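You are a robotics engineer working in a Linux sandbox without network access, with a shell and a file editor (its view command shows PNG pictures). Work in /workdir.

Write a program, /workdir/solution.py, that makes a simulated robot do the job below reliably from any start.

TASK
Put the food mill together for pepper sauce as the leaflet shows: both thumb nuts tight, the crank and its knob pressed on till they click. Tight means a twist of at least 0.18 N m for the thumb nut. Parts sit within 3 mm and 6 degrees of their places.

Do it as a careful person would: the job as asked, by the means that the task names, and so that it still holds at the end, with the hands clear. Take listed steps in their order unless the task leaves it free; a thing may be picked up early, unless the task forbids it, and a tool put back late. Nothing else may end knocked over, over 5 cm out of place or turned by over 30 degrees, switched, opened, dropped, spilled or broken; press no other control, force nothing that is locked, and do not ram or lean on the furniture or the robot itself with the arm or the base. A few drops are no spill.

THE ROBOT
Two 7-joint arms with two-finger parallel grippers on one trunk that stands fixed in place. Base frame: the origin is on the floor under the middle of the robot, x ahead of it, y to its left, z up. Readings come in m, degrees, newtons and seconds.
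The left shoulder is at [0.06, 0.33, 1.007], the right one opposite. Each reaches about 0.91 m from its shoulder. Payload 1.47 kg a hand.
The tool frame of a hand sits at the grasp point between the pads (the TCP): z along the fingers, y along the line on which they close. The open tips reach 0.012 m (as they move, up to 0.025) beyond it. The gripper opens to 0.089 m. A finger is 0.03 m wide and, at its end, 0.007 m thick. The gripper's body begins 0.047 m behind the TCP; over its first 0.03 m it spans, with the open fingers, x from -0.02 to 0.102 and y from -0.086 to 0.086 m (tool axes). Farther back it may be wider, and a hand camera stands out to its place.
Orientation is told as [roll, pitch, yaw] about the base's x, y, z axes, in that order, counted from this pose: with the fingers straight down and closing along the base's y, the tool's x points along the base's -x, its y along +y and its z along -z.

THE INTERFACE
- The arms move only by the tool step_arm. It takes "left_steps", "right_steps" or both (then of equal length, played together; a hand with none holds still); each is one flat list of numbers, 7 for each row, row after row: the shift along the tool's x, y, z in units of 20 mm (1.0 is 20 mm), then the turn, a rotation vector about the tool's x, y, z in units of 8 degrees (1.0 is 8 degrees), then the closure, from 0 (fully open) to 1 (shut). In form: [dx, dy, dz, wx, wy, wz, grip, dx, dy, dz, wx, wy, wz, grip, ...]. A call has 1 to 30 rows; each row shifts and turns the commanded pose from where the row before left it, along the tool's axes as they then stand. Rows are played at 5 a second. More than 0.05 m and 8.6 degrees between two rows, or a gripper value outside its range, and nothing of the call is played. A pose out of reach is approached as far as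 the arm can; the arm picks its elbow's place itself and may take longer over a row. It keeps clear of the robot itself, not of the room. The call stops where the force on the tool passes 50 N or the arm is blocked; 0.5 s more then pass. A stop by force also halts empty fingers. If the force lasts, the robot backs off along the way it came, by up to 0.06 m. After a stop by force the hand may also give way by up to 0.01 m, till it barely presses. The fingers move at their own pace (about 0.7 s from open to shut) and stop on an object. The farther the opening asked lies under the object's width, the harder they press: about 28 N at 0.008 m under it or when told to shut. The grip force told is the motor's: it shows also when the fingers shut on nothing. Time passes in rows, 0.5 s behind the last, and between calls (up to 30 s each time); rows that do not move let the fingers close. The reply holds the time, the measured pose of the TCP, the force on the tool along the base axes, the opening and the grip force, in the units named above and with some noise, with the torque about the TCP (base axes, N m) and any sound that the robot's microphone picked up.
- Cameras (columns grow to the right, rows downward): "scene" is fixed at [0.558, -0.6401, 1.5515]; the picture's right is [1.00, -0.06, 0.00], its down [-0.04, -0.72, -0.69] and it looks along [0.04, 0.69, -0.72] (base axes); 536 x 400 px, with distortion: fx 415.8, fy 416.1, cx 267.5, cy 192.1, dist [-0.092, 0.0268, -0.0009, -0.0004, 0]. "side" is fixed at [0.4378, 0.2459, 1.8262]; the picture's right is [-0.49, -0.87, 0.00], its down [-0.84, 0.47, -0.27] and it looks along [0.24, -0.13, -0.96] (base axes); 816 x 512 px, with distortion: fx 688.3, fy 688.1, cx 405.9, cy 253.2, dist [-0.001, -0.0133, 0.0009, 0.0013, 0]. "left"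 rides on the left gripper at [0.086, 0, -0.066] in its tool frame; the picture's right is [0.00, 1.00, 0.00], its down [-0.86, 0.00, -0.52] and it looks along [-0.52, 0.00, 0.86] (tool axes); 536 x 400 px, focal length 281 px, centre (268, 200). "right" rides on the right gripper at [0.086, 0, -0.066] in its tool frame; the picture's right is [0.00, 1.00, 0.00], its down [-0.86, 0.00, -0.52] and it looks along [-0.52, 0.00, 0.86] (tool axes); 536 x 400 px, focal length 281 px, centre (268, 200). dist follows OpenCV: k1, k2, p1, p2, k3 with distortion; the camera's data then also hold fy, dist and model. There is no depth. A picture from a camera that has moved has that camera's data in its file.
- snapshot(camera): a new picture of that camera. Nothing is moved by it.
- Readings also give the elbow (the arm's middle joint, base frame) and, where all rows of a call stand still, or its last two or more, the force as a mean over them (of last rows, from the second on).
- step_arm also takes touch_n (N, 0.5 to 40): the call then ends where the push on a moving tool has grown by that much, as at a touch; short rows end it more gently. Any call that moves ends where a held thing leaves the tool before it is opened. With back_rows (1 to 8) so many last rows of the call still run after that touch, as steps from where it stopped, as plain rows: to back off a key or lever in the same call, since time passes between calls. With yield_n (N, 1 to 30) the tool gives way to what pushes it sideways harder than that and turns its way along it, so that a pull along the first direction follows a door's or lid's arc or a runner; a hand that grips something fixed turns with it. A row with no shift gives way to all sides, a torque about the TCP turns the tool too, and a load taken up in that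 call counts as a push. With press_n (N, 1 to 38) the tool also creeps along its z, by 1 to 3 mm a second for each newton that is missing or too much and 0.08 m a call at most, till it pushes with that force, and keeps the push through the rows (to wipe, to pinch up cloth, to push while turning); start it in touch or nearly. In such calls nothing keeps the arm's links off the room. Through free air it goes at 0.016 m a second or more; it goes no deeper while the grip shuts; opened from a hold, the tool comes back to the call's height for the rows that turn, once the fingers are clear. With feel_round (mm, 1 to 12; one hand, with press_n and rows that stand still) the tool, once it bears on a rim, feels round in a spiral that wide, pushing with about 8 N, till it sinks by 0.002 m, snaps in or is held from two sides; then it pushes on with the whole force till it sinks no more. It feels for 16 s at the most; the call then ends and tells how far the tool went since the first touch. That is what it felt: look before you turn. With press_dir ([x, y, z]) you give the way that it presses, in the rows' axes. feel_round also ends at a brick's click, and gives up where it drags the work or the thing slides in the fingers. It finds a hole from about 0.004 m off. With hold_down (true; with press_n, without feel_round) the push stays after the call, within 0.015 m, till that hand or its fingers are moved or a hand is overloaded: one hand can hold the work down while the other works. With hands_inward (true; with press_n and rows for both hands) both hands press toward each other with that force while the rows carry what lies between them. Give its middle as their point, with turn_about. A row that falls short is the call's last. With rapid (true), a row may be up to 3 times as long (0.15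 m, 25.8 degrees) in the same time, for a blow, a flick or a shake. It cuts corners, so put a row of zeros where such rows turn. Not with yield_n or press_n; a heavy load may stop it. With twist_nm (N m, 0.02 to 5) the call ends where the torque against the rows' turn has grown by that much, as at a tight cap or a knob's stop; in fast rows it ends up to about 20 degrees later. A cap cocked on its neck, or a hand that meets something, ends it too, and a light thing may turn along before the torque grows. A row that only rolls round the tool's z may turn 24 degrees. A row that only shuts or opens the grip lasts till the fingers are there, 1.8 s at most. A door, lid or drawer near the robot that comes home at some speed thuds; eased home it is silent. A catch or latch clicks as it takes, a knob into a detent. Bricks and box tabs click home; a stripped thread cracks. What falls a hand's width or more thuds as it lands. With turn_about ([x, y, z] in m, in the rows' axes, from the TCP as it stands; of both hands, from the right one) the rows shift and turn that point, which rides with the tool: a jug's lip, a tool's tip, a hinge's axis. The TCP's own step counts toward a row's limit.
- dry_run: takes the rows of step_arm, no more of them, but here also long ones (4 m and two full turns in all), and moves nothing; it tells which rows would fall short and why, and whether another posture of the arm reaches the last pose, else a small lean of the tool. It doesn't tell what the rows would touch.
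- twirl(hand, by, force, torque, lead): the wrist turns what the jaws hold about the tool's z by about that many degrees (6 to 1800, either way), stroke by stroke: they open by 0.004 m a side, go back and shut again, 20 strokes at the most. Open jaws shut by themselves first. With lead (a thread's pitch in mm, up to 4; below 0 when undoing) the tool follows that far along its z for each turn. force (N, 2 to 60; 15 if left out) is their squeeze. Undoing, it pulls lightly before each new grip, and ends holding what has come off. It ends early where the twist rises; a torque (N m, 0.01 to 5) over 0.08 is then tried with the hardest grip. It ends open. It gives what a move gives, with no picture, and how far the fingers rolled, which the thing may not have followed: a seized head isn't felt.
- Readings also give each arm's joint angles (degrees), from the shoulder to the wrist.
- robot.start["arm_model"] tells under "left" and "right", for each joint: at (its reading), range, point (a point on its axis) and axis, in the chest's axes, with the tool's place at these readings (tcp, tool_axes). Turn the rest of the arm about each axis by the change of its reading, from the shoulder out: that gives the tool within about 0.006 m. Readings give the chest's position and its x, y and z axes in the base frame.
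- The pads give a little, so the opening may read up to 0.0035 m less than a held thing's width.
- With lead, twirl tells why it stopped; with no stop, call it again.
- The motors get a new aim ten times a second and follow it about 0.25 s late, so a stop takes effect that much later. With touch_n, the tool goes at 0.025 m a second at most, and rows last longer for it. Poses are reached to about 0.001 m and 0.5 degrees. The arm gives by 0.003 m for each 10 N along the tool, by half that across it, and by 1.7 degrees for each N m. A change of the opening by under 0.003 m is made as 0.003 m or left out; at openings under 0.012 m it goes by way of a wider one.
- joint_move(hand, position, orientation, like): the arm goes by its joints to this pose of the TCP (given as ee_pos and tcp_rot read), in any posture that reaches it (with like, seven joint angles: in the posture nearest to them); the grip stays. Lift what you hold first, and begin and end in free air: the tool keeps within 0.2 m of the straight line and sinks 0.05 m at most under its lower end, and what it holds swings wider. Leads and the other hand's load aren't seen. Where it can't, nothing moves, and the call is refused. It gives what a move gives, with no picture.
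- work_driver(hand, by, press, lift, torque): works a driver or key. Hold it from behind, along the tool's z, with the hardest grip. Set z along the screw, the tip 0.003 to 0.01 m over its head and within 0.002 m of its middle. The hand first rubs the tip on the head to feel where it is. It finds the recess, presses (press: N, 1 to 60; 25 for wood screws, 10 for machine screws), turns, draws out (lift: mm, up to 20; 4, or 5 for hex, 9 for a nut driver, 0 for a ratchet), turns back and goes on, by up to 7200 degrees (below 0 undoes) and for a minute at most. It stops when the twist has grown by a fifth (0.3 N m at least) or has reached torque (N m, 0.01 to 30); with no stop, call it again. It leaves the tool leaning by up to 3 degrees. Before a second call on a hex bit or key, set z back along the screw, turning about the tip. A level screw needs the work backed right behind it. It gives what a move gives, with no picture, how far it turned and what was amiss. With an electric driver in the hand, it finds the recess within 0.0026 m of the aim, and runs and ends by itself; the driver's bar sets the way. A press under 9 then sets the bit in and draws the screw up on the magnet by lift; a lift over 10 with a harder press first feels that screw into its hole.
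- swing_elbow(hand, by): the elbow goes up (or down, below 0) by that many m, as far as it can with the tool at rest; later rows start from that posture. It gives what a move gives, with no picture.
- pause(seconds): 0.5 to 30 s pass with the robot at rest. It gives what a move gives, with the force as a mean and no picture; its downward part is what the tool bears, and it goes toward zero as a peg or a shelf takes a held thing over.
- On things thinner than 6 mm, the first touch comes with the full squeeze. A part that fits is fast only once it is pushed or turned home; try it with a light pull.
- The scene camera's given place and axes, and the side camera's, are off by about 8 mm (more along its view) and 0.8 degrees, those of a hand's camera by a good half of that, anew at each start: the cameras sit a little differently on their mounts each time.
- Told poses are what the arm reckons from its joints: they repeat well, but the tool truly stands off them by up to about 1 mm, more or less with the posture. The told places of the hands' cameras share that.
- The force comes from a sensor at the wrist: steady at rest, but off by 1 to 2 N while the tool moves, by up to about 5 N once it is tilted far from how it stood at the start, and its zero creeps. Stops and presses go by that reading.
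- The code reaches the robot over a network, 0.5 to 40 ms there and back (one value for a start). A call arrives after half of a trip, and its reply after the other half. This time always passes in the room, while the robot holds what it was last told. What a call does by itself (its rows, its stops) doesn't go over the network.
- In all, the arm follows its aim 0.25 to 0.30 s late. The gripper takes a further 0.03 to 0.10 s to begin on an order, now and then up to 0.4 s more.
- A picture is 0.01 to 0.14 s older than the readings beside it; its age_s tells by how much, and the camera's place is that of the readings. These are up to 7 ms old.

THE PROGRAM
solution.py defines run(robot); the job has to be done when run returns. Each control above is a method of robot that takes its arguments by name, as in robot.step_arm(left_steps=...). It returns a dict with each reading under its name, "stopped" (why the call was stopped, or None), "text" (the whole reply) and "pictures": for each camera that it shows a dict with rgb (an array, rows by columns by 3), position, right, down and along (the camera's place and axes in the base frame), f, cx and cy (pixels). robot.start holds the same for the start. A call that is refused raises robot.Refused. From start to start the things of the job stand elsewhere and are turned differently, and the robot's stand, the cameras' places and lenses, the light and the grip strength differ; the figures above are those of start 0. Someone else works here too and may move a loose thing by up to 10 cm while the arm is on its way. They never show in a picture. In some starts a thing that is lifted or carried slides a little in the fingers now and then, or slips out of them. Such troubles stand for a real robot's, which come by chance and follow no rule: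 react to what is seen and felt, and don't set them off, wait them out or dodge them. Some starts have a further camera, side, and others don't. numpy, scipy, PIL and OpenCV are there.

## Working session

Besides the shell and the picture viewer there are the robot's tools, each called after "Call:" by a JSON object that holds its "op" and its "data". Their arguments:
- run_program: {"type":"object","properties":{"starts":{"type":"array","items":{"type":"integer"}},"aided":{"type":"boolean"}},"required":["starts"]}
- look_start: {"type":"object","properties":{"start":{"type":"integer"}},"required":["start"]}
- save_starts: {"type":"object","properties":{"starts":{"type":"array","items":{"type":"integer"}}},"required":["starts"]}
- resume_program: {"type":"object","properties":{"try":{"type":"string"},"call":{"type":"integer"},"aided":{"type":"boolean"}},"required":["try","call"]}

Start 0 reads:
time_s: 0.0
left_ee_pos: [0.4185, 0.1981, 1.0761]
left_tcp_rot: [-0.1, -0.1, -0.1]
left_wrist_force: [0.0, 0.0, 0.0]
left_moment: [0.0, 0.0, 0.0]
left_width: 0.0888
left_grip_force: 0.0
left_joint angles: [85.6, -33.5, -48.8, 116.9, -24.6, 86.8, -136.6]
left_elbow: [0.0889, 0.4649, 1.2699]
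right_ee_pos: [0.3632, -0.145, 1.1373]
right_tcp_rot: [0.1, 0.0, 0.0]
right_wrist_force: [0.0, 0.0, 0.0]
right_moment: [0.0, 0.0, 0.0]
right_width: 0.0888
right_grip_force: 0.1
right_joint angles: [57.2, -23.8, -19.2, 110.6, -7.5, 91.9, -140.8]
right_elbow: [0.0349, -0.4, 1.2951]
chest position: [0.0, -0.0002, 1.0072]
chest axes: [[1.0, -0.0004, 0.0], [0.0004, 1.0, 0.0], [0.0, 0.0, 1.0]]
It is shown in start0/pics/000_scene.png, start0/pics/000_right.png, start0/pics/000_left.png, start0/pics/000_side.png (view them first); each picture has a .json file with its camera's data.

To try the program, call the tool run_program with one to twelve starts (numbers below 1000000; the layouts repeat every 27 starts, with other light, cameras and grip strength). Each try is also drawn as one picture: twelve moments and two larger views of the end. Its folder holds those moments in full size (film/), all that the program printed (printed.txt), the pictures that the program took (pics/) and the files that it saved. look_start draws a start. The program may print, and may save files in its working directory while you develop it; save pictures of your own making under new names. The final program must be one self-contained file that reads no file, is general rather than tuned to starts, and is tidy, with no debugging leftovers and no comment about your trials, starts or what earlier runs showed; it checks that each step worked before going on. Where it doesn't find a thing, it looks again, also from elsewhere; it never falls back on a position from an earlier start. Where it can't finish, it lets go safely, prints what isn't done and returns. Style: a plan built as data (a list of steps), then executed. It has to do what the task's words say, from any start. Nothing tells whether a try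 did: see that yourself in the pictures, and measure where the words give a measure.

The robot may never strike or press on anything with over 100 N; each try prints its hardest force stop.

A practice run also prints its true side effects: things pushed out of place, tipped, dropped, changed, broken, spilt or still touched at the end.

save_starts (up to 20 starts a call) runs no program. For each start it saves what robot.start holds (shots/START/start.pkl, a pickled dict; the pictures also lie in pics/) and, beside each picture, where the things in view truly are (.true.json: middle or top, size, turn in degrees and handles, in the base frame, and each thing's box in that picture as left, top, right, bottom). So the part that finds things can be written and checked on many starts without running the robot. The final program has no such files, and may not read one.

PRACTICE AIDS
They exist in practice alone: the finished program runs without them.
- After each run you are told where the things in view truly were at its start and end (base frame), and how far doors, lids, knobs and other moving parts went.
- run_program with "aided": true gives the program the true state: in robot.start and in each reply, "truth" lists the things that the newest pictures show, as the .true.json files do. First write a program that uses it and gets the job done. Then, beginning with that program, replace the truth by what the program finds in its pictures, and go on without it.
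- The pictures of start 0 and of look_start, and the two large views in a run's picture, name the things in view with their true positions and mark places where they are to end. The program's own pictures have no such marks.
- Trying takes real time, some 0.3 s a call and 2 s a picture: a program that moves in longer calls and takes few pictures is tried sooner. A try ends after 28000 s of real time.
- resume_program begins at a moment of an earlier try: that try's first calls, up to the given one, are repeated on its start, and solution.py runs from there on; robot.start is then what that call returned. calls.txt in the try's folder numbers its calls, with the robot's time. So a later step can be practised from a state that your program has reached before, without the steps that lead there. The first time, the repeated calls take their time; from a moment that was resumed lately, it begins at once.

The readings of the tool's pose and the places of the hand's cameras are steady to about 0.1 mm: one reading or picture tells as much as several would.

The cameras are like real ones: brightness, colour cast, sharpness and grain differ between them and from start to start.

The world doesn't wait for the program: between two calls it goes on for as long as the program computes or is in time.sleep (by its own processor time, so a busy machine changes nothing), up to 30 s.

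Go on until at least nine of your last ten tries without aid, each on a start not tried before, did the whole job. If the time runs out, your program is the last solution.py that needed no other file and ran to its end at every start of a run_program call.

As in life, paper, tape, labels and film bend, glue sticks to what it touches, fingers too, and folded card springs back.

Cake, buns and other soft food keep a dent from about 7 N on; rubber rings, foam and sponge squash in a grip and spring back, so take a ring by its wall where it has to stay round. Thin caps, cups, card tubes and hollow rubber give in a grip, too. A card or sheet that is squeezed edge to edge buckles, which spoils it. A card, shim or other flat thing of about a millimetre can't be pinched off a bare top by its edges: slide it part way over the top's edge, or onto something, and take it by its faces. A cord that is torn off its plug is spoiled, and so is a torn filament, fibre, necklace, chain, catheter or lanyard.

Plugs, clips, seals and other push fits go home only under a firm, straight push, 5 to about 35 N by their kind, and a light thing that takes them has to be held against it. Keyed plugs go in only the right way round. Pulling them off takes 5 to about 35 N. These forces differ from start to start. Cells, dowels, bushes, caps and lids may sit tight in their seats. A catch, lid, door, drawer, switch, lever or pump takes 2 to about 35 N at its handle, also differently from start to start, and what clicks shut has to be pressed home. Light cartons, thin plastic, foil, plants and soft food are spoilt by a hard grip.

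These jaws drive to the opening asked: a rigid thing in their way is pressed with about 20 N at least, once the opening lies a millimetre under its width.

```bash
cd /workdir && ls -laR . | head -50 && cat start0/pics/*.json; nproc; free -g; python3 -c "import cv2, scipy, numpy; print(cv2.__version__, scipy.__version__, numpy.__version__)"
```

```text
.:
total 16
drwxr-xr-x  4 agent agent 4096 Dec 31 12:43 .
drwxr-xr-x 22 root  root  4096 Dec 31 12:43 ..
drwxr-xr-x  2 agent agent 4096 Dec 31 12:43 pics
drwxr-xr-x  3 agent agent 4096 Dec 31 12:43 start0

./pics:
total 8
drwxr-xr-x 2 agent agent 4096 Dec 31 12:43 .
drwxr-xr-x 4 agent agent 4096 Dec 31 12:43 ..

./start0:
total 12
drwxr-xr-x 3 agent agent 4096 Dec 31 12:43 .
drwxr-xr-x 4 agent agent 4096 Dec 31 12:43 ..
drwxr-xr-x 2 agent agent 4096 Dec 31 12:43 pics

./start0/pics:
total 1328
drwxr-xr-x 2 agent agent   4096 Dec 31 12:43 .
drwxr-xr-x 3 agent agent   4096 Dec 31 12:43 ..
-rw-r--r-- 1 agent agent    193 Jan  1  1970 000_left.json
-rw-r--r-- 1 agent agent 255877 Jan  1  1970 000_left.png
-rw-r--r-- 1 agent agent    196 Jan  1  1970 000_right.json
-rw-r--r-- 1 agent agent 292349 Jan  1  1970 000_right.png
-rw-r--r-- 1 agent agent    274 Jan  1  1970 000_scene.json
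-rw-r--r-- 1 agent agent 275136 Jan  1  1970 000_scene.png
-rw-r--r-- 1 agent agent    276 Jan  1  1970 000_side.json
-rw-r--r-- 1 agent agent 501059 Jan  1  1970 000_side.png
{"position": [0.3312, 0.1985, 1.1424], "right": [0.0024, 1.0, -0.002], "down": [0.855, -0.0011, 0.5187], "along": [0.5187, -0.003, -0.855], "f": 281.4, "cx": 268.0, "cy": 200.0, "age_s": 0.049}{"position": [0.2773, -0.1455, 1.2034], "right": [0.0004, 1.0, 0.0026], "down": [0.8563, -0.0017, 0.5164], "along": [0.5164, 0.0019, -0.8563], "f": 281.4, "cx": 268.0, "cy": 200.0, "age_s": 0.048}{"position": [0.558, -0.6401, 1.5515], "right": [0.9981, -0.061, 0.0], "down": [-0.044, -0.7195, -0.693], "along": [0.0423, 0.6918, -0.7209], "f": 415.8, "cx": 267.5, "cy": 192.1, "fy": 416.1, "dist": [-0.092, 0.0268, -0.0009, -0.0004, 0], "model": "radial", "age_s": 0.049}{"position": [0.4378, 0.2459, 1.8262], "right": [-0.4856, -0.8742, 0.0], "down": [-0.8419, 0.4677, -0.2691], "along": [0.2353, -0.1307, -0.9631], "f": 688.3, "cx": 405.9, "cy": 253.2, "fy": 688.1, "dist": [-0.001, -0.0133, 0.0009, 0.0013, 0], "model": "radial", "age_s": 0.06}2
               total        used        free      shared  buff/cache   available
Mem:               3           0           3           0           0           3
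Swap:              0           0           0
4.12.0 1.16.1 2.3.5
```

View /workdir/start0/pics/000_scene.png

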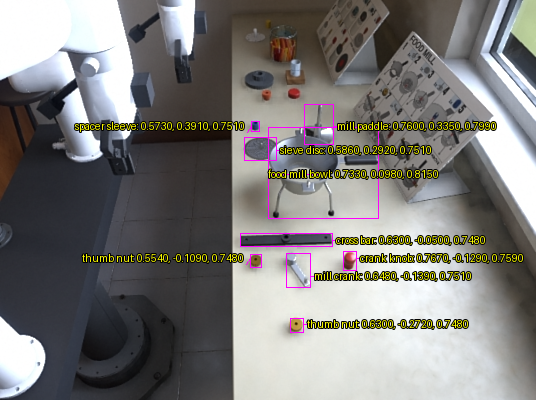

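View /workdir/start0/pics/000_right.png

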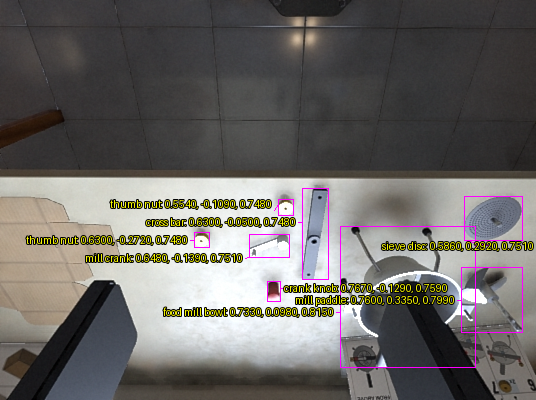

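View /workdir/start0/pics/000_left.png

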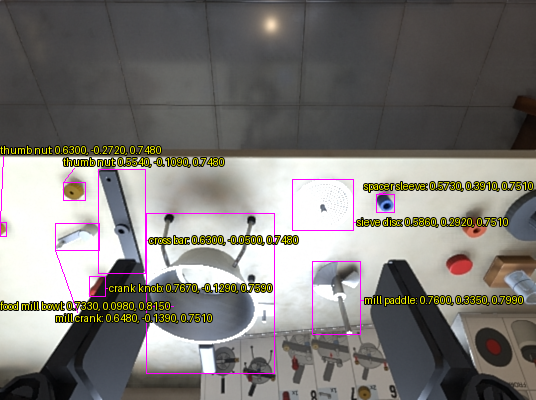

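View /workdir/start0/pics/000_side.png

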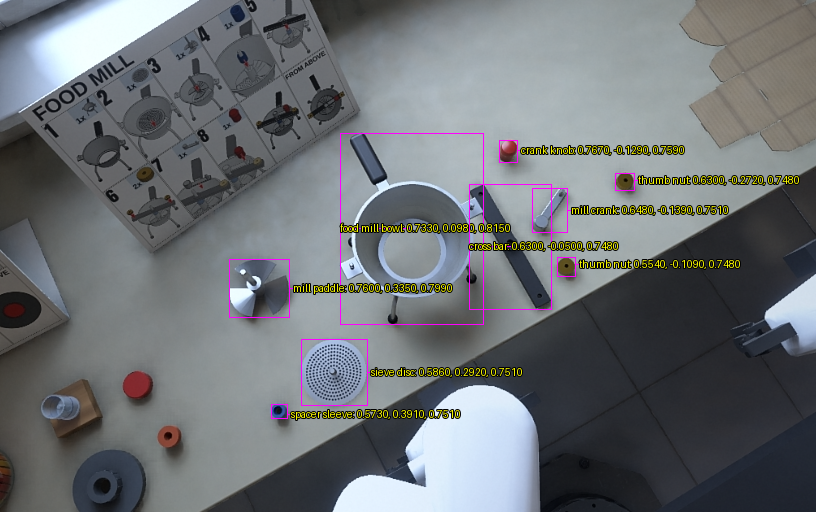

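Call:
{"op": "save_starts", "data": {"starts": [0,1,2,3,4,5,6,7,8,9,10,11,12,13]}}

```text
shots/0: start.pkl, pics/000_scene.true.json, pics/000_right.true.json, pics/000_left.true.json, pics/000_side.true.json
shots/1: start.pkl, pics/000_scene.true.json, pics/000_right.true.json, pics/000_left.true.json, pics/000_side.true.json
shots/2: start.pkl, pics/000_scene.true.json, pics/000_right.true.json, pics/000_left.true.json, pics/000_side.true.json
shots/3: start.pkl, pics/000_scene.true.json, pics/000_right.true.json, pics/000_left.true.json, pics/000_side.true.json
shots/4: start.pkl, pics/000_scene.true.json, pics/000_right.true.json, pics/000_left.true.json, pics/000_side.true.json
shots/5: start.pkl, pics/000_scene.true.json, pics/000_right.true.json, pics/000_left.true.json, pics/000_side.true.json
shots/6: start.pkl, pics/000_scene.true.json, pics/000_right.true.json, pics/000_left.true.json, pics/000_side.true.json
shots/7: start.pkl, pics/000_scene.true.json, pics/000_right.true.json, pics/000_left.true.json, pics/000_side.true.json
shots/8: start.pkl, pics/000_scene.true.json, pics/000_right.true.json, pics/000_left.true.json, pics/000_side.true.json
shots/9: start.pkl, pics/000_scene.true.json, pics/000_right.true.json, pics/000_left.true.json, pics/000_side.true.json
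shots/10: start.pkl, pics/000_scene.true.json, pics/000_right.true.json, pics/000_left.true.json, pics/000_side.true.json
shots/11: start.pkl, pics/000_scene.true.json, pics/000_right.true.json, pics/000_left.true.json, pics/000_side.true.json
shots/12: start.pkl, pics/000_scene.true.json, pics/000_right.true.json, pics/000_left.true.json, pics/000_side.true.json
shots/13: start.pkl, pics/000_scene.true.json, pics/000_right.true.json, pics/000_left.true.json, pics/000_side.true.json
```

```bash
cd /workdir && ls -R shots | head -40; cat shots/0/pics/*side*.true.json
```

```text
shots:
0
1
10
11
12
13
2
3
4
5
6
7
8
9

shots/0:
pics
start.pkl

shots/0/pics:
000_left.json
000_left.png
000_left.true.json
000_right.json
000_right.png
000_right.true.json
000_scene.json
000_scene.png
000_scene.true.json
000_side.json
000_side.png
000_side.true.json

shots/1:
pics
start.pkl

shots/1/pics:
000_left.json
{"time_s": 0.0, "things": [{"name": "food mill bowl", "centre": [0.733, 0.098, 0.815], "size": [0.22, 0.271, 0.15], "yaw": -92.0, "tilt": 0, "foot_top_z": [0.74, 0.89], "box": [340, 133, 483, 324]}, {"name": "sieve disc", "centre": [0.586, 0.292, 0.751], "size": [0.102, 0.102, 0.023], "yaw": 176.0, "tilt": 0, "foot_top_z": [0.74, 0.763], "handles": [[0.586, 0.292, 0.753]], "box": [301, 339, 367, 405]}, {"name": "mill paddle", "centre": [0.76, 0.335, 0.799], "size": [0.096, 0.096, 0.118], "yaw": -60.0, "tilt": 0, "foot_top_z": [0.74, 0.858], "handles": [[0.76, 0.335, 0.83]], "box": [229, 259, 289, 317]}, {"name": "spacer sleeve", "centre": [0.573, 0.391, 0.751], "size": [0.021, 0.021, 0.022], "yaw": 155.0, "tilt": 0, "foot_top_z": [0.74, 0.762], "box": [271, 404, 287, 418]}, {"name": "cross bar", "centre": [0.63, -0.05, 0.748], "size": [0.22, 0.026, 0.017], "yaw": -2.0, "tilt": 0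, "foot_top_z": [0.74, 0.757], "box": [469, 184, 551, 309]}, {"name": "thumb nut", "centre": [0.554, -0.109, 0.748], "size": [0.027, 0.027, 0.016], "yaw": 179.0, "tilt": 0, "foot_top_z": [0.74, 0.756], "box": [557, 257, 575, 276]}, {"name": "thumb nut", "centre": [0.63, -0.272, 0.748], "size": [0.027, 0.027, 0.016], "yaw": 161.0, "tilt": 0, "foot_top_z": [0.74, 0.756], "box": [615, 173, 634, 190]}, {"name": "mill crank", "centre": [0.648, -0.139, 0.751], "size": [0.084, 0.023, 0.023], "yaw": -65.0, "tilt": 0, "foot_top_z": [0.74, 0.763], "box": [532, 188, 567, 232]}, {"name": "crank knob", "centre": [0.767, -0.129, 0.759], "size": [0.029, 0.029, 0.039], "yaw": -169.0, "tilt": 0, "foot_top_z": [0.74, 0.779], "box": [499, 140, 517, 162]}]}
```

Call:
{"op": "save_starts", "data": {"starts": [14,15,16,17,18,19,20,21,22,23,24,25,26]}}

```text
shots/14: start.pkl, pics/000_scene.true.json, pics/000_right.true.json, pics/000_left.true.json, pics/000_side.true.json
shots/15: start.pkl, pics/000_scene.true.json, pics/000_right.true.json, pics/000_left.true.json, pics/000_side.true.json
shots/16: start.pkl, pics/000_scene.true.json, pics/000_right.true.json, pics/000_left.true.json, pics/000_side.true.json
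shots/17: start.pkl, pics/000_scene.true.json, pics/000_right.true.json, pics/000_left.true.json, pics/000_side.true.json
shots/18: start.pkl, pics/000_scene.true.json, pics/000_right.true.json, pics/000_left.true.json, pics/000_side.true.json
shots/19: start.pkl, pics/000_scene.true.json, pics/000_right.true.json, pics/000_left.true.json, pics/000_side.true.json
shots/20: start.pkl, pics/000_scene.true.json, pics/000_right.true.json, pics/000_left.true.json, pics/000_side.true.json
shots/21: start.pkl, pics/000_scene.true.json, pics/000_right.true.json, pics/000_left.true.json, pics/000_side.true.json
shots/22: start.pkl, pics/000_scene.true.json, pics/000_right.true.json, pics/000_left.true.json, pics/000_side.true.json
shots/23: start.pkl, pics/000_scene.true.json, pics/000_right.true.json, pics/000_left.true.json, pics/000_side.true.json
shots/24: start.pkl, pics/000_scene.true.json, pics/000_right.true.json, pics/000_left.true.json, pics/000_side.true.json
shots/25: start.pkl, pics/000_scene.true.json, pics/000_right.true.json, pics/000_left.true.json, pics/000_side.true.json
shots/26: start.pkl, pics/000_scene.true.json, pics/000_right.true.json, pics/000_left.true.json, pics/000_side.true.json
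```

```bash
cd /workdir && cat > summ.py <<'E'
import json,pickle,glob,sys,os
import numpy as np
for s in range(27):
    d=pickle.load(open(f'shots/{s}/start.pkl','rb'))
    T={}
    print('==',s,list(d['pictures']),'chest',d['chest position'],d['left_ee_pos'],d['right_ee_pos'], 'scene',np.round(d['pictures']['scene']['position'],2))
    best=max((json.load(open(f))['things'] for f in glob.glob(f'shots/{s}/pics/*.true.json')),key=len)
    for t in best:
        print('   ',t['name'][:14].ljust(14),t['centre'],t['size'],t['yaw'],t['tilt'],t['foot_top_z'])
E
python3 summ.py | head -120; python3 -c "
import pickle
d=pickle.load(open('shots/0/start.pkl','rb'))
for k,v in d.items():
    if k!='pictures': print(k,v)
for k,v in d['pictures'].items(): print(k,{a:(b if a!='rgb' else b.shape) for a,b in v.items()})
"
```

```text
== 0 ['scene', 'right', 'left', 'side'] chest [0.0, -0.0002, 1.0072] [0.4185, 0.1981, 1.0761] [0.3632, -0.145, 1.1373] scene [ 0.56 -0.64  1.55]
    food mill bowl [0.733, 0.098, 0.815] [0.22, 0.271, 0.15] -92.0 0 [0.74, 0.89]
    sieve disc     [0.586, 0.292, 0.751] [0.102, 0.102, 0.023] 176.0 0 [0.74, 0.763]
    mill paddle    [0.76, 0.335, 0.799] [0.096, 0.096, 0.118] -60.0 0 [0.74, 0.858]
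    spacer sleeve  [0.573, 0.391, 0.751] [0.021, 0.021, 0.022] 155.0 0 [0.74, 0.762]
    cross bar      [0.63, -0.05, 0.748] [0.22, 0.026, 0.017] -2.0 0 [0.74, 0.757]
    thumb nut      [0.554, -0.109, 0.748] [0.027, 0.027, 0.016] 179.0 0 [0.74, 0.756]
    thumb nut      [0.63, -0.272, 0.748] [0.027, 0.027, 0.016] 161.0 0 [0.74, 0.756]
    mill crank     [0.648, -0.139, 0.751] [0.084, 0.023, 0.023] -65.0 0 [0.74, 0.763]
    crank knob     [0.767, -0.129, 0.759] [0.029, 0.029, 0.039] -169.0 0 [0.74, 0.779]
== 1 ['scene', 'right', 'left', 'side'] chest [-0.0001, 0.0, 1.007] [0.3674, 0.1356, 1.0935] [0.3534, -0.168, 1.1667] scene [0.57 0.79 1.48]
    food mill bowl [0.737, 0.095, 0.815] [0.22, 0.271, 0.15] -89.0 0 [0.74, 0.89]
    sieve disc     [0.587, 0.281, 0.751] [0.102, 0.102, 0.023] 172.0 0 [0.74, 0.763]
    mill paddle    [0.775, 0.315, 0.799] [0.096, 0.096, 0.118] -115.0 0 [0.74, 0.858]
    spacer sleeve  [0.673, 0.405, 0.751] [0.021, 0.021, 0.022] -147.0 0 [0.74, 0.762]
    cross bar      [0.665, -0.081, 0.748] [0.22, 0.026, 0.017] -2.0 0 [0.74, 0.757]
    thumb nut      [0.686, -0.211, 0.748] [0.027, 0.027, 0.016] -180.0 0 [0.74, 0.756]
    thumb nut      [0.624, -0.204, 0.748] [0.027, 0.027, 0.016] -158.0 0 [0.74, 0.756]
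    mill crank     [0.742, -0.217, 0.751] [0.084, 0.023, 0.023] -69.0 0 [0.74, 0.763]
    crank knob     [0.651, -0.13, 0.759] [0.029, 0.029, 0.039] -178.0 0 [0.74, 0.779]
== 2 ['scene', 'right', 'left', 'side'] chest [0.0002, -0.0001, 1.007] [0.3427, 0.613, 1.0755] [0.3772, -0.1028, 1.1268] scene [ 0.35 -0.56  1.56]
    food mill bowl [0.709, 0.099, 0.815] [0.22, 0.271, 0.15] -91.0 0 [0.74, 0.89]
    sieve disc     [0.598, 0.289, 0.751] [0.102, 0.102, 0.023] 169.0 0 [0.74, 0.763]
    mill paddle    [0.772, 0.312, 0.799] [0.096, 0.096, 0.118] -66.0 0 [0.74, 0.858]
    spacer sleeve  [0.696, 0.413, 0.751] [0.021, 0.021, 0.022] -170.0 0 [0.74, 0.762]
    cross bar      [0.667, -0.058, 0.748] [0.22, 0.026, 0.017] 2.0 0 [0.74, 0.757]
    thumb nut      [0.547, -0.125, 0.748] [0.027, 0.027, 0.016] 158.0 0 [0.74, 0.756]
    thumb nut      [0.633, -0.171, 0.748] [0.027, 0.027, 0.016] -164.0 0 [0.74, 0.756]
    mill crank     [0.728, -0.225, 0.751] [0.084, 0.023, 0.023] -124.0 0 [0.74, 0.763]
    crank knob     [0.711, -0.131, 0.759] [0.029, 0.029, 0.039] 159.0 0 [0.74, 0.779]
    jar lid        [0.598, 0.659, 0.757] [0.103, 0.103, 0.034] -180.0 0 [0.74, 0.774]
    rubber bung    [0.618, 0.549, 0.753] [0.031, 0.031, 0.026] -180.0 0 [0.74, 0.766]
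== 3 ['scene', 'right', 'left', 'side'] chest [0.0, 0.0, 1.0069] [0.3423, 0.1899, 1.1678] [0.3723, -0.1216, 1.1212] scene [0.32 0.62 1.62]
    food mill bowl [0.742, 0.098, 0.815] [0.22, 0.271, 0.15] -88.0 0 [0.74, 0.89]
    sieve disc     [0.57, 0.299, 0.751] [0.102, 0.102, 0.023] -178.0 0 [0.74, 0.763]
    mill paddle    [0.763, 0.324, 0.799] [0.096, 0.096, 0.118] -61.0 0 [0.74, 0.858]
    spacer sleeve  [0.666, 0.33, 0.751] [0.021, 0.021, 0.022] 173.0 0 [0.74, 0.762]
    cross bar      [0.64, -0.064, 0.748] [0.22, 0.026, 0.017] 6.0 0 [0.74, 0.757]
    thumb nut      [0.558, -0.146, 0.748] [0.027, 0.027, 0.016] -162.0 0 [0.74, 0.756]
    thumb nut      [0.662, -0.221, 0.748] [0.027, 0.027, 0.016] 178.0 0 [0.74, 0.756]
    mill crank     [0.61, -0.176, 0.751] [0.084, 0.023, 0.023] -90.0 0 [0.74, 0.763]
    crank knob     [0.707, -0.168, 0.759] [0.029, 0.029, 0.039] -171.0 0 [0.74, 0.779]
== 4 ['scene', 'right', 'left', 'side'] chest [0.0001, 0.0002, 1.0071] [0.3466, 0.182, 1.1128] [0.3689, -0.1324, 1.1179] scene [ 0.47 -0.43  1.65]
    food mill bowl [0.705, 0.099, 0.815] [0.22, 0.271, 0.15] -95.0 0 [0.74, 0.89]
    sieve disc     [0.575, 0.291, 0.751] [0.102, 0.102, 0.023] -178.0 0 [0.74, 0.763]
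    mill paddle    [0.812, 0.302, 0.799] [0.096, 0.096, 0.118] -99.0 0 [0.74, 0.858]
    spacer sleeve  [0.66, 0.332, 0.751] [0.021, 0.021, 0.022] -163.0 0 [0.74, 0.762]
    cross bar      [0.688, -0.076, 0.748] [0.22, 0.026, 0.017] 7.0 0 [0.74, 0.757]
    thumb nut      [0.54, -0.079, 0.748] [0.027, 0.027, 0.016] -157.0 0 [0.74, 0.756]
    thumb nut      [0.586, -0.151, 0.748] [0.027, 0.027, 0.016] 147.0 0 [0.74, 0.756]
    mill crank     [0.767, -0.21, 0.751] [0.084, 0.023, 0.023] -88.0 0 [0.74, 0.763]
    crank knob     [0.665, -0.15, 0.759] [0.029, 0.029, 0.039] -160.0 0 [0.74, 0.779]
== 5 ['scene', 'right', 'left', 'side'] chest [0.0001, -0.0, 1.0071] [0.4076, 0.219, 1.0808] [0.4386, -0.2265, 1.1296] scene [0.35 0.8  1.51]
    food mill bowl [0.721, 0.091, 0.815] [0.22, 0.271, 0.15] -86.0 0 [0.74, 0.89]
    sieve disc     [0.612, 0.294, 0.751] [0.102, 0.102, 0.023] -177.0 0 [0.74, 0.763]
    mill paddle    [0.746, 0.32, 0.799] [0.096, 0.096, 0.118] -106.0 0 [0.74, 0.858]
    spacer sleeve  [0.686, 0.409, 0.751] [0.021, 0.021, 0.022] 146.0 0 [0.74, 0.762]
    cross bar      [0.689, -0.063, 0.748] [0.22, 0.026, 0.017] -3.0 0 [0.74, 0.757]
    thumb nut      [0.558, -0.143, 0.748] [0.027, 0.027, 0.016] -151.0 0 [0.74, 0.756]
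    thumb nut      [0.578, -0.238, 0.748] [0.027, 0.027, 0.016] 168.0 0 [0.74, 0.756]
    mill crank     [0.652, -0.206, 0.751] [0.084, 0.023, 0.023] -81.0 0 [0.74, 0.763]
    crank knob     [0.823, -0.173, 0.759] [0.029, 0.029, 0.039] -177.0 0 [0.74, 0.779]
== 6 ['scene', 'right', 'left', 'side'] chest [0.0001, -0.0, 1.0071] [0.3601, 0.1546, 1.1626] [0.3528, -0.1702, 1.1643] scene [ 0.37 -0.48  1.66]
    food mill bowl [0.695, 0.098, 0.815] [0.22, 0.271, 0.15] -97.0 0 [0.74, 0.89]
    sieve disc     [0.595, 0.294, 0.751] [0.102, 0.102, 0.023] -180.0 0 [0.74, 0.763]
    mill paddle    [0.814, 0.318, 0.799] [0.096, 0.096, 0.118] -114.0 0 [0.74, 0.858]
    spacer sleeve  [0.574, 0.383, 0.751] [0.021, 0.021, 0.022] 164.0 0 [0.74, 0.762]
    cross bar      [0.673, -0.067, 0.748] [0.22, 0.026, 0.017] 6.0 0 [0.74, 0.757]
    thumb nut      [0.624, -0.184, 0.748] [0.027, 0.027, 0.016] -158.0 0 [0.74, 0.756]
    thumb nut      [0.578, -0.246, 0.748] [0.027, 0.027, 0.016] 152.0 0 [0.74, 0.756]
    mill crank     [0.75, -0.219, 0.751] [0.084, 0.023, 0.023] -125.0 0 [0.74, 0.763]
    crank knob     [0.718, -0.129, 0.759] [0.029, 0.029, 0.039] 164.0 0 [0.74, 0.779]
== 7 ['scene', 'right', 'left', 'side'] chest [-0.0, -0.0001, 1.007] [0.3591, 0.156, 1.1147] [0.3699, -0.129, 1.1393] scene [0.42 0.75 1.45]
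    food mill bowl [0.766, 0.111, 0.815] [0.22, 0.271, 0.15] -88.0 0 [0.74, 0.89]
    sieve disc     [0.572, 0.298, 0.751] [0.102, 0.102, 0.023] 172.0 0 [0.74, 0.763]
    mill paddle    [0.753, 0.319, 0.799] [0.096, 0.096, 0.118] -117.0 0 [0.74, 0.858]
    spacer sleeve  [0.638, 0.411, 0.751] [0.021, 0.021, 0.022] 154.0 0 [0.74, 0.762]
    cross bar      [0.676, -0.077, 0.748] [0.22, 0.026, 0.017] 6.0 0 [0.74, 0.757]
    thumb nut      [0.562, -0.007, 0.748] [0.027, 0.027, 0.016] 170.0 0 [0.74, 0.756]
    thumb nut      [0.678, -0.242, 0.748] [0.027, 0.027, 0.016] -174.0 0 [0.74, 0.756]
    mill crank     [0.641, -0.162, 0.751] [0.084, 0.023, 0.023] -112.0 0 [0.74, 0.763]
    crank knob     [0.746, -0.14, 0.759] [0.029, 0.029, 0.039] -165.0 0 [0.74, 0.779]
== 8 ['scene', 'right', 'left', 'side'] chest [0.0001, -0.0001, 1.0069] [0.367, 0.1373, 1.1142] [0.4145, -0.2058, 1.0949] scene [0.16 0.63 1.49]
    food mill bowl [0.691, 0.083, 0.815] [0.22, 0.271, 0.15] -88.0 0 [0.74, 0.89]
    sieve disc     [0.588, 0.283, 0.751] [0.102, 0.102, 0.023] 178.0 0 [0.74, 0.763]
    mill paddle    [0.77, 0.317, 0.799] [0.096, 0.096, 0.118] -92.0 0 [0.74, 0.858]
    spacer sleeve  [0.681, 0.289, 0.751] [0.021, 0.021, 0.022] -159.0 0 [0.74, 0.762]
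    cross bar      [0.711, -0.079, 0.748] [0.22, 0.026, 0.017] 1.0 0 [0.74, 0.757]
    thumb nut      [0.609, -0.127, 0.748] [0.027, 0.027, 0.016] 176.0 0 [0.74, 0.756]
    thumb nut      [0.578, -0.212, 0.748] [0.027, 0.027, 0.016] 175.0 0 [0.74, 0.756]
    mill crank     [0.648, -0.2, 0.751] [0.084, 0.023, 0.023] -72.0 0 [0.74, 0.763]
    crank knob     [0.722, -0.188, 0.759] [0.029, 0.029, 0.039] -153.0 0 [0.74, 0.779]
== 9 ['scene', 'right', 'left', 'side'] chest [0.0, 0.0, 1.0072] [0.3613, 0.1494, 1.103] [0.361, -0.1509, 1.0935] scene [0.19 0.82 1.9 ]
    food mill bowl [0.734, 0.104, 0.815] [0.22, 0.271, 0.15] -92.0 0 [0.74, 0.89]
    sieve disc     [0.595, 0.294, 0.751] [0.102, 0.102, 0.023] 180.0 0 [0.74, 0.763]
    mill paddle    [0.75, 0.308, 0.799] [0.096, 0.096, 0.118] -62.0 0 [0.74, 0.858]
    spacer sleeve  [0.641, 0.41, 0.751] [0.021, 0.021, 0.022] 150.0 0 [0.74, 0.762]
    cross bar      [0.72, -0.064, 0.748] [0.22, 0.026, 0.017] -6.0 0 [0.74, 0.757]
    thumb nut      [0.542, -0.005, 0.748] [0.027, 0.027, 0.016] 175.0 0 [0.74, 0.756]
    thumb nut      [0.533, -0.109, 0.748] [0.027, 0.027, 0.016] 177.0 0 [0.74, 0.756]
    mill crank     [0.665, -0.218, 0.751] [0.084, 0.023, 0.023] -81.0 0 [0.74, 0.763]
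    crank knob     [0.734, -0.158, 0.759] [0.029, 0.029, 0.039] -165.0 0 [0.74, 0.779]
== 10 ['scene', 'right', 'left', 'side'] chest [0.0, 0.0, 1.0069] [0.3524, 0.1701, 1.1051] [0.3565, -0.1617, 1.1514] scene [0.27 1.02 1.68]
    food mill bowl [0.716, 0.09, 0.815] [0.22, 0.271, 0.15] -86.0 0 [0.74, 0.89]
    sieve disc     [0.616, 0.288, 0.751] [0.102, 0.102, 0.023] 175.0 0 [0.74, 0.763]
    mill paddle    [0.79, 0.314, 0.799] [0.096, 0.096, 0.118] -68.0 0 [0.74, 0.858]
    spacer sleeve  [0.694, 0.41, 0.751] [0.021, 0.021, 0.022] 149.0 0 [0.74, 0.762]
    cross bar      [0.652, -0.065, 0.748] [0.22, 0.026, 0.017] 2.0 0 [0.74, 0.757]
    thumb nut      [0.556, -0.142, 0.748] [0.027, 0.027, 0.016] -159.0 0 [0.74, 0.756]
    thumb nut      [0.559, -0.244, 0.748] [0.027, 0.027, 0.016] -158.0 0 [0.74, 0.756]
    mill crank     [0.631, -0.166, 0.751] [0.084, 0.023, 0.023] -115.0 0 [0.74, 0.763]
    crank knob     [0.718, -0.166, 0.759] [0.029, 0.029, 0.039] -145.0 0 [0.74, 0.779]
== 11 ['scene', 'right', 'left', 'side'] chest [0.0002, 0.0001, 1.007] [0.4283, 0.1748, 1.0756] [0.4183, -0.1982, 1.0693] scene [ 0.47 -0.53  1.51]
    food mill bowl [0.689, 0.095, 0.815] [0.22, 0.271, 0.15] -89.0 0 [0.74, 0.89]
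    sieve disc     [0.574, 0.326, 0.751] [0.102, 0.102, 0.023] 171.0 0 [0.74, 0.763]
    mill paddle    [0.756, 0.324, 0.799] [0.096, 0.096, 0.118] -71.0 0 [0.74, 0.858]
    spacer sleeve  [0.668, 0.396, 0.751] [0.021, 0.021, 0.022] -175.0 0 [0.74, 0.762]
    cross bar      [0.706, -0.075, 0.748] [0.22, 0.026, 0.017] 6.0 0 [0.74, 0.757]
    thumb nut      [0.541, -0.145, 0.748] [0.027, 0.027, 0.016] 171.0 0 [0.74, 0.756]
    thumb nut      [0.687, -0.189, 0.748] [0.027, 0.027, 0.016] -152.0 0 [0.74, 0.756]
stopped None
text time_s: 0.0
left_ee_pos: [0.4185, 0.1981, 1.0761]
left_tcp_rot: [-0.1, -0.1, -0.1]
left_wrist_force: [0.0, 0.0, 0.0]
left_moment: [0.0, 0.0, 0.0]
left_width: 0.0888
left_grip_force: 0.0
left_joint angles: [85.6, -33.5, -48.8, 116.9, -24.6, 86.8, -136.6]
left_elbow: [0.0889, 0.4649, 1.2699]
right_ee_pos: [0.3632, -0.145, 1.1373]
right_tcp_rot: [0.1, 0.0, 0.0]
right_wrist_force: [0.0, 0.0, 0.0]
right_moment: [0.0, 0.0, 0.0]
right_width: 0.0888
right_grip_force: 0.1
right_joint angles: [57.2, -23.8, -19.2, 110.6, -7.5, 91.9, -140.8]
right_elbow: [0.0349, -0.4, 1.2951]
chest position: [0.0, -0.0002, 1.0072]
chest axes: [[1.0, -0.0004, 0.0], [0.0004, 1.0, 0.0], [0.0, 0.0, 1.0]]
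time_s 0.0
left_ee_pos [0.4185, 0.1981, 1.0761]
left_tcp_rot [-0.1, -0.1, -0.1]
left_wrist_force [0.0, 0.0, 0.0]
left_moment [0.0, 0.0, 0.0]
left_width 0.0888
left_grip_force 0.0
left_joint angles [85.6, -33.5, -48.8, 116.9, -24.6, 86.8, -136.6]
left_elbow [0.0889, 0.4649, 1.2699]
right_ee_pos [0.3632, -0.145, 1.1373]
right_tcp_rot [0.1, 0.0, 0.0]
right_wrist_force [0.0, 0.0, 0.0]
right_moment [0.0, 0.0, 0.0]
right_width 0.0888
right_grip_force 0.1
right_joint angles [57.2, -23.8, -19.2, 110.6, -7.5, 91.9, -140.8]
right_elbow [0.0349, -0.4, 1.2951]
chest position [0.0, -0.0002, 1.0072]
chest axes [[1.0, -0.0004, 0.0], [0.0004, 1.0, 0.0], [0.0, 0.0, 1.0]]
arm_model {'left': {'at': [85.63, -33.49, -48.79, 116.9, -24.56, 86.76, -136.64], 'range': [[-175.0, 175.0], [-116.0, 118.0], [-175.0, 175.0], [-3.0, 181.0], [-175.0, 175.0], [-95.0, 178.0], [-175.0, 175.0]], 'point': [[0.06, 0.33, 0.0], [0.06, 0.33, 0.0], [0.0477, 0.4912, 0.2444], [0.0893, 0.4654, 0.2634], [0.3626, 0.2512, 0.3156], [0.3626, 0.2512, 0.3156], [0.418, 0.1988, 0.2189]], 'axis': [[0.0, 0.0, -1.0], [0.9971, 0.0763, 0.0], [0.0421, -0.5502, -0.834], [0.609, 0.6758, -0.4151], [-0.7254, 0.6863, 0.0531], [0.6873, 0.7264, -0.0001], [-0.0024, 0.0024, 1.0]], 'slides': [False, False, False, False, False, False, False], 'tcp': [0.4184, 0.1984, 0.0691], 'tool_axes': [[-1.0, 0.0009, -0.0024], [0.0009, 1.0, -0.0024], [0.0024, -0.0024, -1.0]]}, 'right': {'at': [57.17, -23.76, -19.16, 110.56, -7.5, 91.92, -140.76], 'range': [[-175.0, 175.0], [-116.0, 118.0], [-175.0, 175.0], [-3.0, 181.0], [-175.0, 175.0], [-95.0, 178.0], [-175.0, 175.0]], 'point': [[0.06, -0.33, 0.0], [0.06, -0.33, 0.0], [-0.004, -0.4292, 0.2682], [0.0351, -0.4004, 0.2882], [0.3046, -0.1934, 0.3769], [0.3046, -0.1934, 0.3769], [0.3634, -0.1451, 0.28]], 'axis':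 [[0.0, 0.0, 1.0], [-0.8403, 0.5422, 0.0], [-0.2184, -0.3385, 0.9153], [-0.6308, 0.7646, 0.1323], [0.7739, 0.6324, 0.0349], [-0.6328, 0.7743, 0.0018], [0.0, 0.0023, -1.0]], 'slides': [False, False, False, False, False, False, False], 'tcp': [0.3634, -0.1448, 0.1302], 'tool_axes': [[-1.0, -0.0004, 0.0], [-0.0004, 1.0, 0.0023], [0.0, 0.0023, -1.0]]}}
scene {'position': array([ 0.558 , -0.6401,  1.5515]), 'right': array([ 0.9981, -0.061 ,  0.    ]), 'down': array([-0.044 , -0.7195, -0.693 ]), 'along': array([ 0.0423,  0.6918, -0.7209]), 'f': 415.8, 'cx': 267.5, 'cy': 192.1, 'fy': 416.1, 'dist': array([-0.092 ,  0.0268, -0.0009, -0.0004,  0.    ]), 'model': 'radial', 'age_s': 0.049, 'rgb': (400, 536, 3)}
right {'position': array([ 0.2773, -0.1455,  1.2034]), 'right': array([4.0e-04, 1.0e+00, 2.6e-03]), 'down': array([ 0.8563, -0.0017,  0.5164]), 'along': array([ 0.5164,  0.0019, -0.8563]), 'f': 281.4, 'cx': 268.0, 'cy': 200.0, 'age_s': 0.048, 'rgb': (400, 536, 3)}
left {'position': array([0.3312, 0.1985, 1.1424]), 'right': array([ 0.0024,  1.    , -0.002 ]), 'down': array([ 0.855 , -0.0011,  0.5187]), 'along': array([ 0.5187, -0.003 , -0.855 ]), 'f': 281.4, 'cx': 268.0, 'cy': 200.0, 'age_s': 0.049, 'rgb': (400, 536, 3)}
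side {'position': array([0.4378, 0.2459, 1.8262]), 'right': array([-0.4856, -0.8742,  0.    ]), 'down': array([-0.8419,  0.4677, -0.2691]), 'along': array([ 0.2353, -0.1307, -0.9631]), 'f': 688.3, 'cx': 405.9, 'cy': 253.2, 'fy': 688.1, 'dist': array([-0.001 , -0.0133,  0.0009,  0.0013,  0.    ]), 'model': 'radial', 'age_s': 0.06, 'rgb': (512, 816, 3)}Traceback (most recent call last):
  File "/workdir/summ.py", line 9, in <module>
    print('   ',t['name'][:14].ljust(14),t['centre'],t['size'],t['yaw'],t['tilt'],t['foot_top_z'])
                                                     ~^^^^^^^^
KeyError: 'size'
```

```bash
cd /workdir && cat > summ.py <<'E'
import json,pickle,glob,sys,os
import numpy as np, collections
S=collections.defaultdict(list)
for s in range(27):
    d=pickle.load(open(f'shots/{s}/start.pkl','rb'))
    seen={}
    for f in glob.glob(f'shots/{s}/pics/*.true.json'):
        for t in json.load(open(f))['things']:
            seen[(t['name'],str(t.get('centre',t.get('top'))))]=t
    for t in seen.values(): S[t['name']].append((s,t))
    print(s,list(d['pictures']),{k:(v['rgb'].shape[:2],v['f']) for k,v in d['pictures'].items()}, np.round(d['pictures']['scene']['position'],2), np.round(d['pictures']['side']['position'],2) if 'side' in d['pictures'] else None)
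for n,L in S.items():
    if 'size' not in L[0][1]: print(n,L[0]); continue
    C=np.array([t['centre'] for s,t in L]); Z=np.array([t['size'] for s,t in L]); Y=[t['yaw'] for s,t in L]
    print(n,len(L),C.min(0),C.max(0),Z.min(0),Z.max(0),sorted(Y) if len(L)>20 else '')
E
python3 summ.py
python3 - <<'E'
import cv2,numpy as np
for cam,w,h in(('side',612,384),('scene',536,400)):
  for k in range(3):
    ims=[cv2.resize(cv2.imread(f'/workdir/shots/{s}/pics/000_{cam}.png'),(w,h),interpolation=cv2.INTER_AREA) for s in range(9*k,9*k+9)]
    cv2.imwrite(f'/tmp/m_{cam}{k}.png',np.vstack([np.hstack(ims[3*i:3*i+3]) for i in range(3)]))
E
```

```text
0 ['scene', 'right', 'left', 'side'] {'scene': ((400, 536), 415.8), 'right': ((400, 536), 281.4), 'left': ((400, 536), 281.4), 'side': ((512, 816), 688.3)} [ 0.56 -0.64  1.55] [0.44 0.25 1.83]
1 ['scene', 'right', 'left', 'side'] {'scene': ((400, 536), 425.6), 'right': ((400, 536), 281.4), 'left': ((400, 536), 281.4), 'side': ((512, 816), 688.3)} [0.57 0.79 1.48] [0.46 0.2  1.82]
2 ['scene', 'right', 'left', 'side'] {'scene': ((400, 536), 470.6), 'right': ((400, 536), 281.4), 'left': ((400, 536), 281.4), 'side': ((512, 816), 688.3)} [ 0.35 -0.56  1.56] [ 0.33 -0.01  1.88]
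3 ['scene', 'right', 'left', 'side'] {'scene': ((400, 536), 494.3), 'right': ((400, 536), 281.4), 'left': ((400, 536), 281.4), 'side': ((512, 816), 570.5)} [0.32 0.62 1.62] [ 0.43 -0.    1.85]
4 ['scene', 'right', 'left', 'side'] {'scene': ((400, 536), 431.3), 'right': ((400, 536), 281.4), 'left': ((400, 536), 281.4), 'side': ((512, 816), 688.3)} [ 0.47 -0.43  1.65] [0.22 0.13 2.09]
5 ['scene', 'right', 'left', 'side'] {'scene': ((400, 536), 439.9), 'right': ((400, 536), 281.4), 'left': ((400, 536), 281.4), 'side': ((512, 816), 688.3)} [0.35 0.8  1.51] [0.41 0.18 1.87]
6 ['scene', 'right', 'left', 'side'] {'scene': ((400, 536), 421.5), 'right': ((400, 536), 281.4), 'left': ((400, 536), 281.4), 'side': ((512, 816), 688.3)} [ 0.37 -0.48  1.66] [0.71 0.05 1.88]
7 ['scene', 'right', 'left', 'side'] {'scene': ((400, 536), 411.3), 'right': ((400, 536), 281.4), 'left': ((400, 536), 281.4), 'side': ((512, 816), 688.3)} [0.42 0.75 1.45] [ 0.32 -0.07  2.12]
8 ['scene', 'right', 'left', 'side'] {'scene': ((400, 536), 431.0), 'right': ((400, 536), 281.4), 'left': ((400, 536), 281.4), 'side': ((512, 816), 688.3)} [0.16 0.63 1.49] [0.45 0.1  1.84]
9 ['scene', 'right', 'left', 'side'] {'scene': ((400, 536), 505.3), 'right': ((400, 536), 281.4), 'left': ((400, 536), 281.4), 'side': ((512, 816), 598.5)} [0.19 0.82 1.9 ] [0.41 0.11 1.85]
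10 ['scene', 'right', 'left', 'side'] {'scene': ((400, 536), 505.3), 'right': ((400, 536), 281.4), 'left': ((400, 536), 281.4), 'side': ((512, 816), 688.3)} [0.27 1.02 1.68] [0.46 0.13 1.84]
11 ['scene', 'right', 'left', 'side'] {'scene': ((400, 536), 413.2), 'right': ((400, 536), 281.4), 'left': ((400, 536), 281.4), 'side': ((512, 816), 662.6)} [ 0.47 -0.53  1.51] [0.52 0.07 1.8 ]
12 ['scene', 'right', 'left', 'side'] {'scene': ((400, 536), 505.3), 'right': ((400, 536), 281.4), 'left': ((400, 536), 281.4), 'side': ((512, 816), 688.3)} [ 0.38 -0.75  1.72] [0.27 0.02 1.9 ]
13 ['scene', 'right', 'left', 'side'] {'scene': ((400, 536), 491.6), 'right': ((400, 536), 281.4), 'left': ((400, 536), 281.4), 'side': ((512, 816), 688.3)} [0.44 0.61 1.68] [0.2  0.28 2.13]
14 ['scene', 'right', 'left', 'side'] {'scene': ((400, 536), 459.5), 'right': ((400, 536), 281.4), 'left': ((400, 536), 281.4), 'side': ((512, 816), 605.7)} [0.27 0.63 1.54] [0.4  0.05 1.81]
15 ['scene', 'right', 'left', 'side'] {'scene': ((400, 536), 470.8), 'right': ((400, 536), 281.4), 'left': ((400, 536), 281.4), 'side': ((512, 816), 603.8)} [0.32 0.72 1.69] [0.35 0.06 1.87]
16 ['scene', 'right', 'left', 'side'] {'scene': ((400, 536), 505.3), 'right': ((400, 536), 281.4), 'left': ((400, 536), 281.4), 'side': ((512, 816), 543.2)} [0.45 1.06 1.63] [ 0.74 -0.    1.81]
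17 ['scene', 'right', 'left', 'side'] {'scene': ((400, 536), 417.8), 'right': ((400, 536), 281.4), 'left': ((400, 536), 281.4), 'side': ((512, 816), 688.3)} [ 0.4  -0.45  1.62] [0.33 0.2  1.78]
18 ['scene', 'right', 'left', 'side'] {'scene': ((400, 536), 419.7), 'right': ((400, 536), 281.4), 'left': ((400, 536), 281.4), 'side': ((512, 816), 688.3)} [ 0.35 -0.51  1.55] [0.48 0.26 1.82]
19 ['scene', 'right', 'left', 'side'] {'scene': ((400, 536), 416.5), 'right': ((400, 536), 281.4), 'left': ((400, 536), 281.4), 'side': ((512, 816), 669.8)} [ 0.34 -0.5   1.56] [0.47 0.16 1.83]
20 ['scene', 'right', 'left', 'side'] {'scene': ((400, 536), 505.3), 'right': ((400, 536), 281.4), 'left': ((400, 536), 281.4), 'side': ((512, 816), 688.3)} [0.38 0.53 1.68] [ 0.68 -0.11  1.84]
21 ['scene', 'right', 'left', 'side'] {'scene': ((400, 536), 442.1), 'right': ((400, 536), 281.4), 'left': ((400, 536), 281.4), 'side': ((512, 816), 688.3)} [ 0.35 -0.44  1.68] [0.43 0.18 1.87]
22 ['scene', 'right', 'left', 'side'] {'scene': ((400, 536), 426.6), 'right': ((400, 536), 281.4), 'left': ((400, 536), 281.4), 'side': ((512, 816), 688.3)} [0.27 0.64 1.51] [ 0.32 -0.24  2.11]
23 ['scene', 'right', 'left', 'side'] {'scene': ((400, 536), 422.2), 'right': ((400, 536), 281.4), 'left': ((400, 536), 281.4), 'side': ((512, 816), 688.3)} [ 0.3  -0.59  1.39] [0.36 0.2  1.78]
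24 ['scene', 'right', 'left', 'side'] {'scene': ((400, 536), 505.3), 'right': ((400, 536), 281.4), 'left': ((400, 536), 281.4), 'side': ((512, 816), 678.6)} [0.25 1.08 1.58] [0.34 0.23 1.77]
25 ['scene', 'right', 'left', 'side'] {'scene': ((400, 536), 505.3), 'right': ((400, 536), 281.4), 'left': ((400, 536), 281.4), 'side': ((512, 816), 688.3)} [ 0.21 -0.78  1.73] [0.35 0.13 1.97]
26 ['scene', 'right', 'left', 'side'] {'scene': ((400, 536), 440.9), 'right': ((400, 536), 281.4), 'left': ((400, 536), 281.4), 'side': ((512, 816), 688.3)} [ 0.45 -0.41  1.68] [0.31 0.28 2.15]
food mill bowl 27 [0.689 0.081 0.815] [0.788 0.111 0.815] [0.22  0.271 0.15 ] [0.22  0.271 0.15 ] [-97.0, -96.0, -96.0, -95.0, -93.0, -92.0, -92.0, -92.0, -91.0, -91.0, -91.0, -90.0, -90.0, -89.0, -89.0, -89.0, -88.0, -88.0, -88.0, -86.0, -86.0, -86.0, -85.0, -83.0, -83.0, -81.0, -81.0]
sieve disc 27 [0.57  0.281 0.751] [0.64  0.34  0.751] [0.102 0.102 0.023] [0.102 0.102 0.023] [-180.0, -180.0, -179.0, -179.0, -178.0, -178.0, -178.0, -177.0, -176.0, -174.0, -173.0, -167.0, 169.0, 171.0, 172.0, 172.0, 174.0, 175.0, 175.0, 176.0, 178.0, 178.0, 179.0, 179.0, 180.0, 180.0, 180.0]
mill paddle 27 [0.732 0.288 0.799] [0.824 0.335 0.799] [0.096 0.096 0.118] [0.096 0.096 0.118] [-117.0, -115.0, -114.0, -113.0, -112.0, -111.0, -107.0, -106.0, -104.0, -100.0, -100.0, -99.0, -97.0, -95.0, -92.0, -91.0, -89.0, -86.0, -75.0, -73.0, -71.0, -71.0, -68.0, -66.0, -62.0, -61.0, -60.0]
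spacer sleeve 27 [0.535 0.289 0.751] [0.782 0.431 0.751] [0.021 0.021 0.022] [0.021 0.021 0.022] [-175.0, -171.0, -170.0, -165.0, -163.0, -162.0, -161.0, -159.0, -157.0, -156.0, -155.0, -149.0, -147.0, 146.0, 147.0, 149.0, 150.0, 150.0, 151.0, 154.0, 155.0, 164.0, 171.0, 173.0, 175.0, 177.0, 179.0]
cross bar 27 [ 0.628 -0.082  0.748] [ 0.72  -0.05   0.748] [0.22  0.026 0.017] [0.22  0.026 0.017] [-8.0, -7.0, -6.0, -4.0, -3.0, -2.0, -2.0, -2.0, -2.0, -1.0, -1.0, -1.0, 0.0, 0.0, 0.0, 1.0, 2.0, 2.0, 2.0, 2.0, 3.0, 6.0, 6.0, 6.0, 6.0, 6.0, 7.0]
thumb nut 54 [ 0.533 -0.273  0.748] [ 0.697 -0.005  0.748] [0.027 0.027 0.016] [0.027 0.027 0.016] [-180.0, -180.0, -174.0, -173.0, -173.0, -172.0, -170.0, -167.0, -166.0, -164.0, -164.0, -163.0, -162.0, -162.0, -162.0, -161.0, -159.0, -158.0, -158.0, -158.0, -157.0, -155.0, -152.0, -151.0, -143.0, 147.0, 152.0, 152.0, 152.0, 155.0, 156.0, 158.0, 160.0, 161.0, 163.0, 164.0, 167.0, 167.0, 167.0, 168.0, 170.0, 170.0, 170.0, 170.0, 171.0, 171.0, 175.0, 175.0, 176.0, 176.0, 177.0, 177.0, 178.0, 179.0]
mill crank 27 [ 0.61  -0.225  0.751] [ 0.767 -0.139  0.751] [0.084 0.023 0.023] [0.084 0.023 0.023] [-125.0, -124.0, -119.0, -115.0, -112.0, -109.0, -107.0, -96.0, -94.0, -93.0, -92.0, -90.0, -88.0, -87.0, -87.0, -84.0, -82.0, -81.0, -81.0, -81.0, -74.0, -72.0, -69.0, -68.0, -68.0, -65.0, -63.0]
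crank knob 27 [ 0.651 -0.188  0.759] [ 0.825 -0.065  0.759] [0.029 0.029 0.039] [0.029 0.029 0.039] [-179.0, -178.0, -178.0, -177.0, -175.0, -171.0, -170.0, -169.0, -169.0, -165.0, -165.0, -163.0, -160.0, -159.0, -153.0, -152.0, -145.0, 150.0, 159.0, 162.0, 163.0, 164.0, 165.0, 168.0, 169.0, 174.0, 180.0]
jar lid 2 [0.598 0.659 0.757] [0.598 0.659 0.757] [0.103 0.103 0.034] [0.103 0.103 0.034] 
rubber bung 2 [0.618 0.549 0.753] [0.618 0.549 0.753] [0.031 0.031 0.026] [0.031 0.031 0.026] 
gift box left front ear (12, {'name': 'gift box left front ear', 'centre': [0.57, -0.551, 0.741], 'handles': [[0.574, -0.534, 0.741]], 'moves': 'turns', 'axis': [1.0, 0.0, 0.0], 'pivot': [0.568, -0.573, 0.741], 'now': -0.0, 'shut_open': [90.0, 0.0]})
gift box front wall (12, {'name': 'gift box front wall', 'centre': [0.569, -0.661, 0.741], 'moves': 'turns', 'axis': [0.0, 1.0, 0.0], 'pivot': [0.598, -0.661, 0.741], 'now': 0.0, 'shut_open': [90.0, 0.0]})
gift box right front ear (12, {'name': 'gift box right front ear', 'centre': [0.57, -0.772, 0.741], 'handles': [[0.574, -0.789, 0.741]], 'moves': 'turns', 'axis': [-1.0, 0.0, 0.0], 'pivot': [0.568, -0.75, 0.741], 'now': -0.0, 'shut_open': [90.0, 0.0]})
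gift box 1 [ 0.649 -0.661  0.741] [ 0.649 -0.661  0.741] [0.181 0.102 0.002] [0.181 0.102 0.002] 
gift box right outer wall (25, {'name': 'gift box right outer wall', 'centre': [0.649, -0.781, 0.741], 'moves': 'turns', 'axis': [-1.0, 0.0, 0.0], 'pivot': [0.649, -0.752, 0.741], 'now': -0.0, 'shut_open': [90.0, 0.0]})
gift box left outer wall (25, {'name': 'gift box left outer wall', 'centre': [0.649, -0.541, 0.741], 'moves': 'turns', 'axis': [1.0, 0.0, 0.0], 'pivot': [0.649, -0.57, 0.741], 'now': -0.0, 'shut_open': [90.0, 0.0]})
gift box right wall top (25, {'name': 'gift box right wall top', 'centre': [0.649, -0.813, 0.741], 'moves': 'turns', 'axis': [-1.0, 0.0, 0.0], 'pivot': [0.649, -0.81, 0.741], 'now': -0.0, 'shut_open': [90.0, 0.0]})
```

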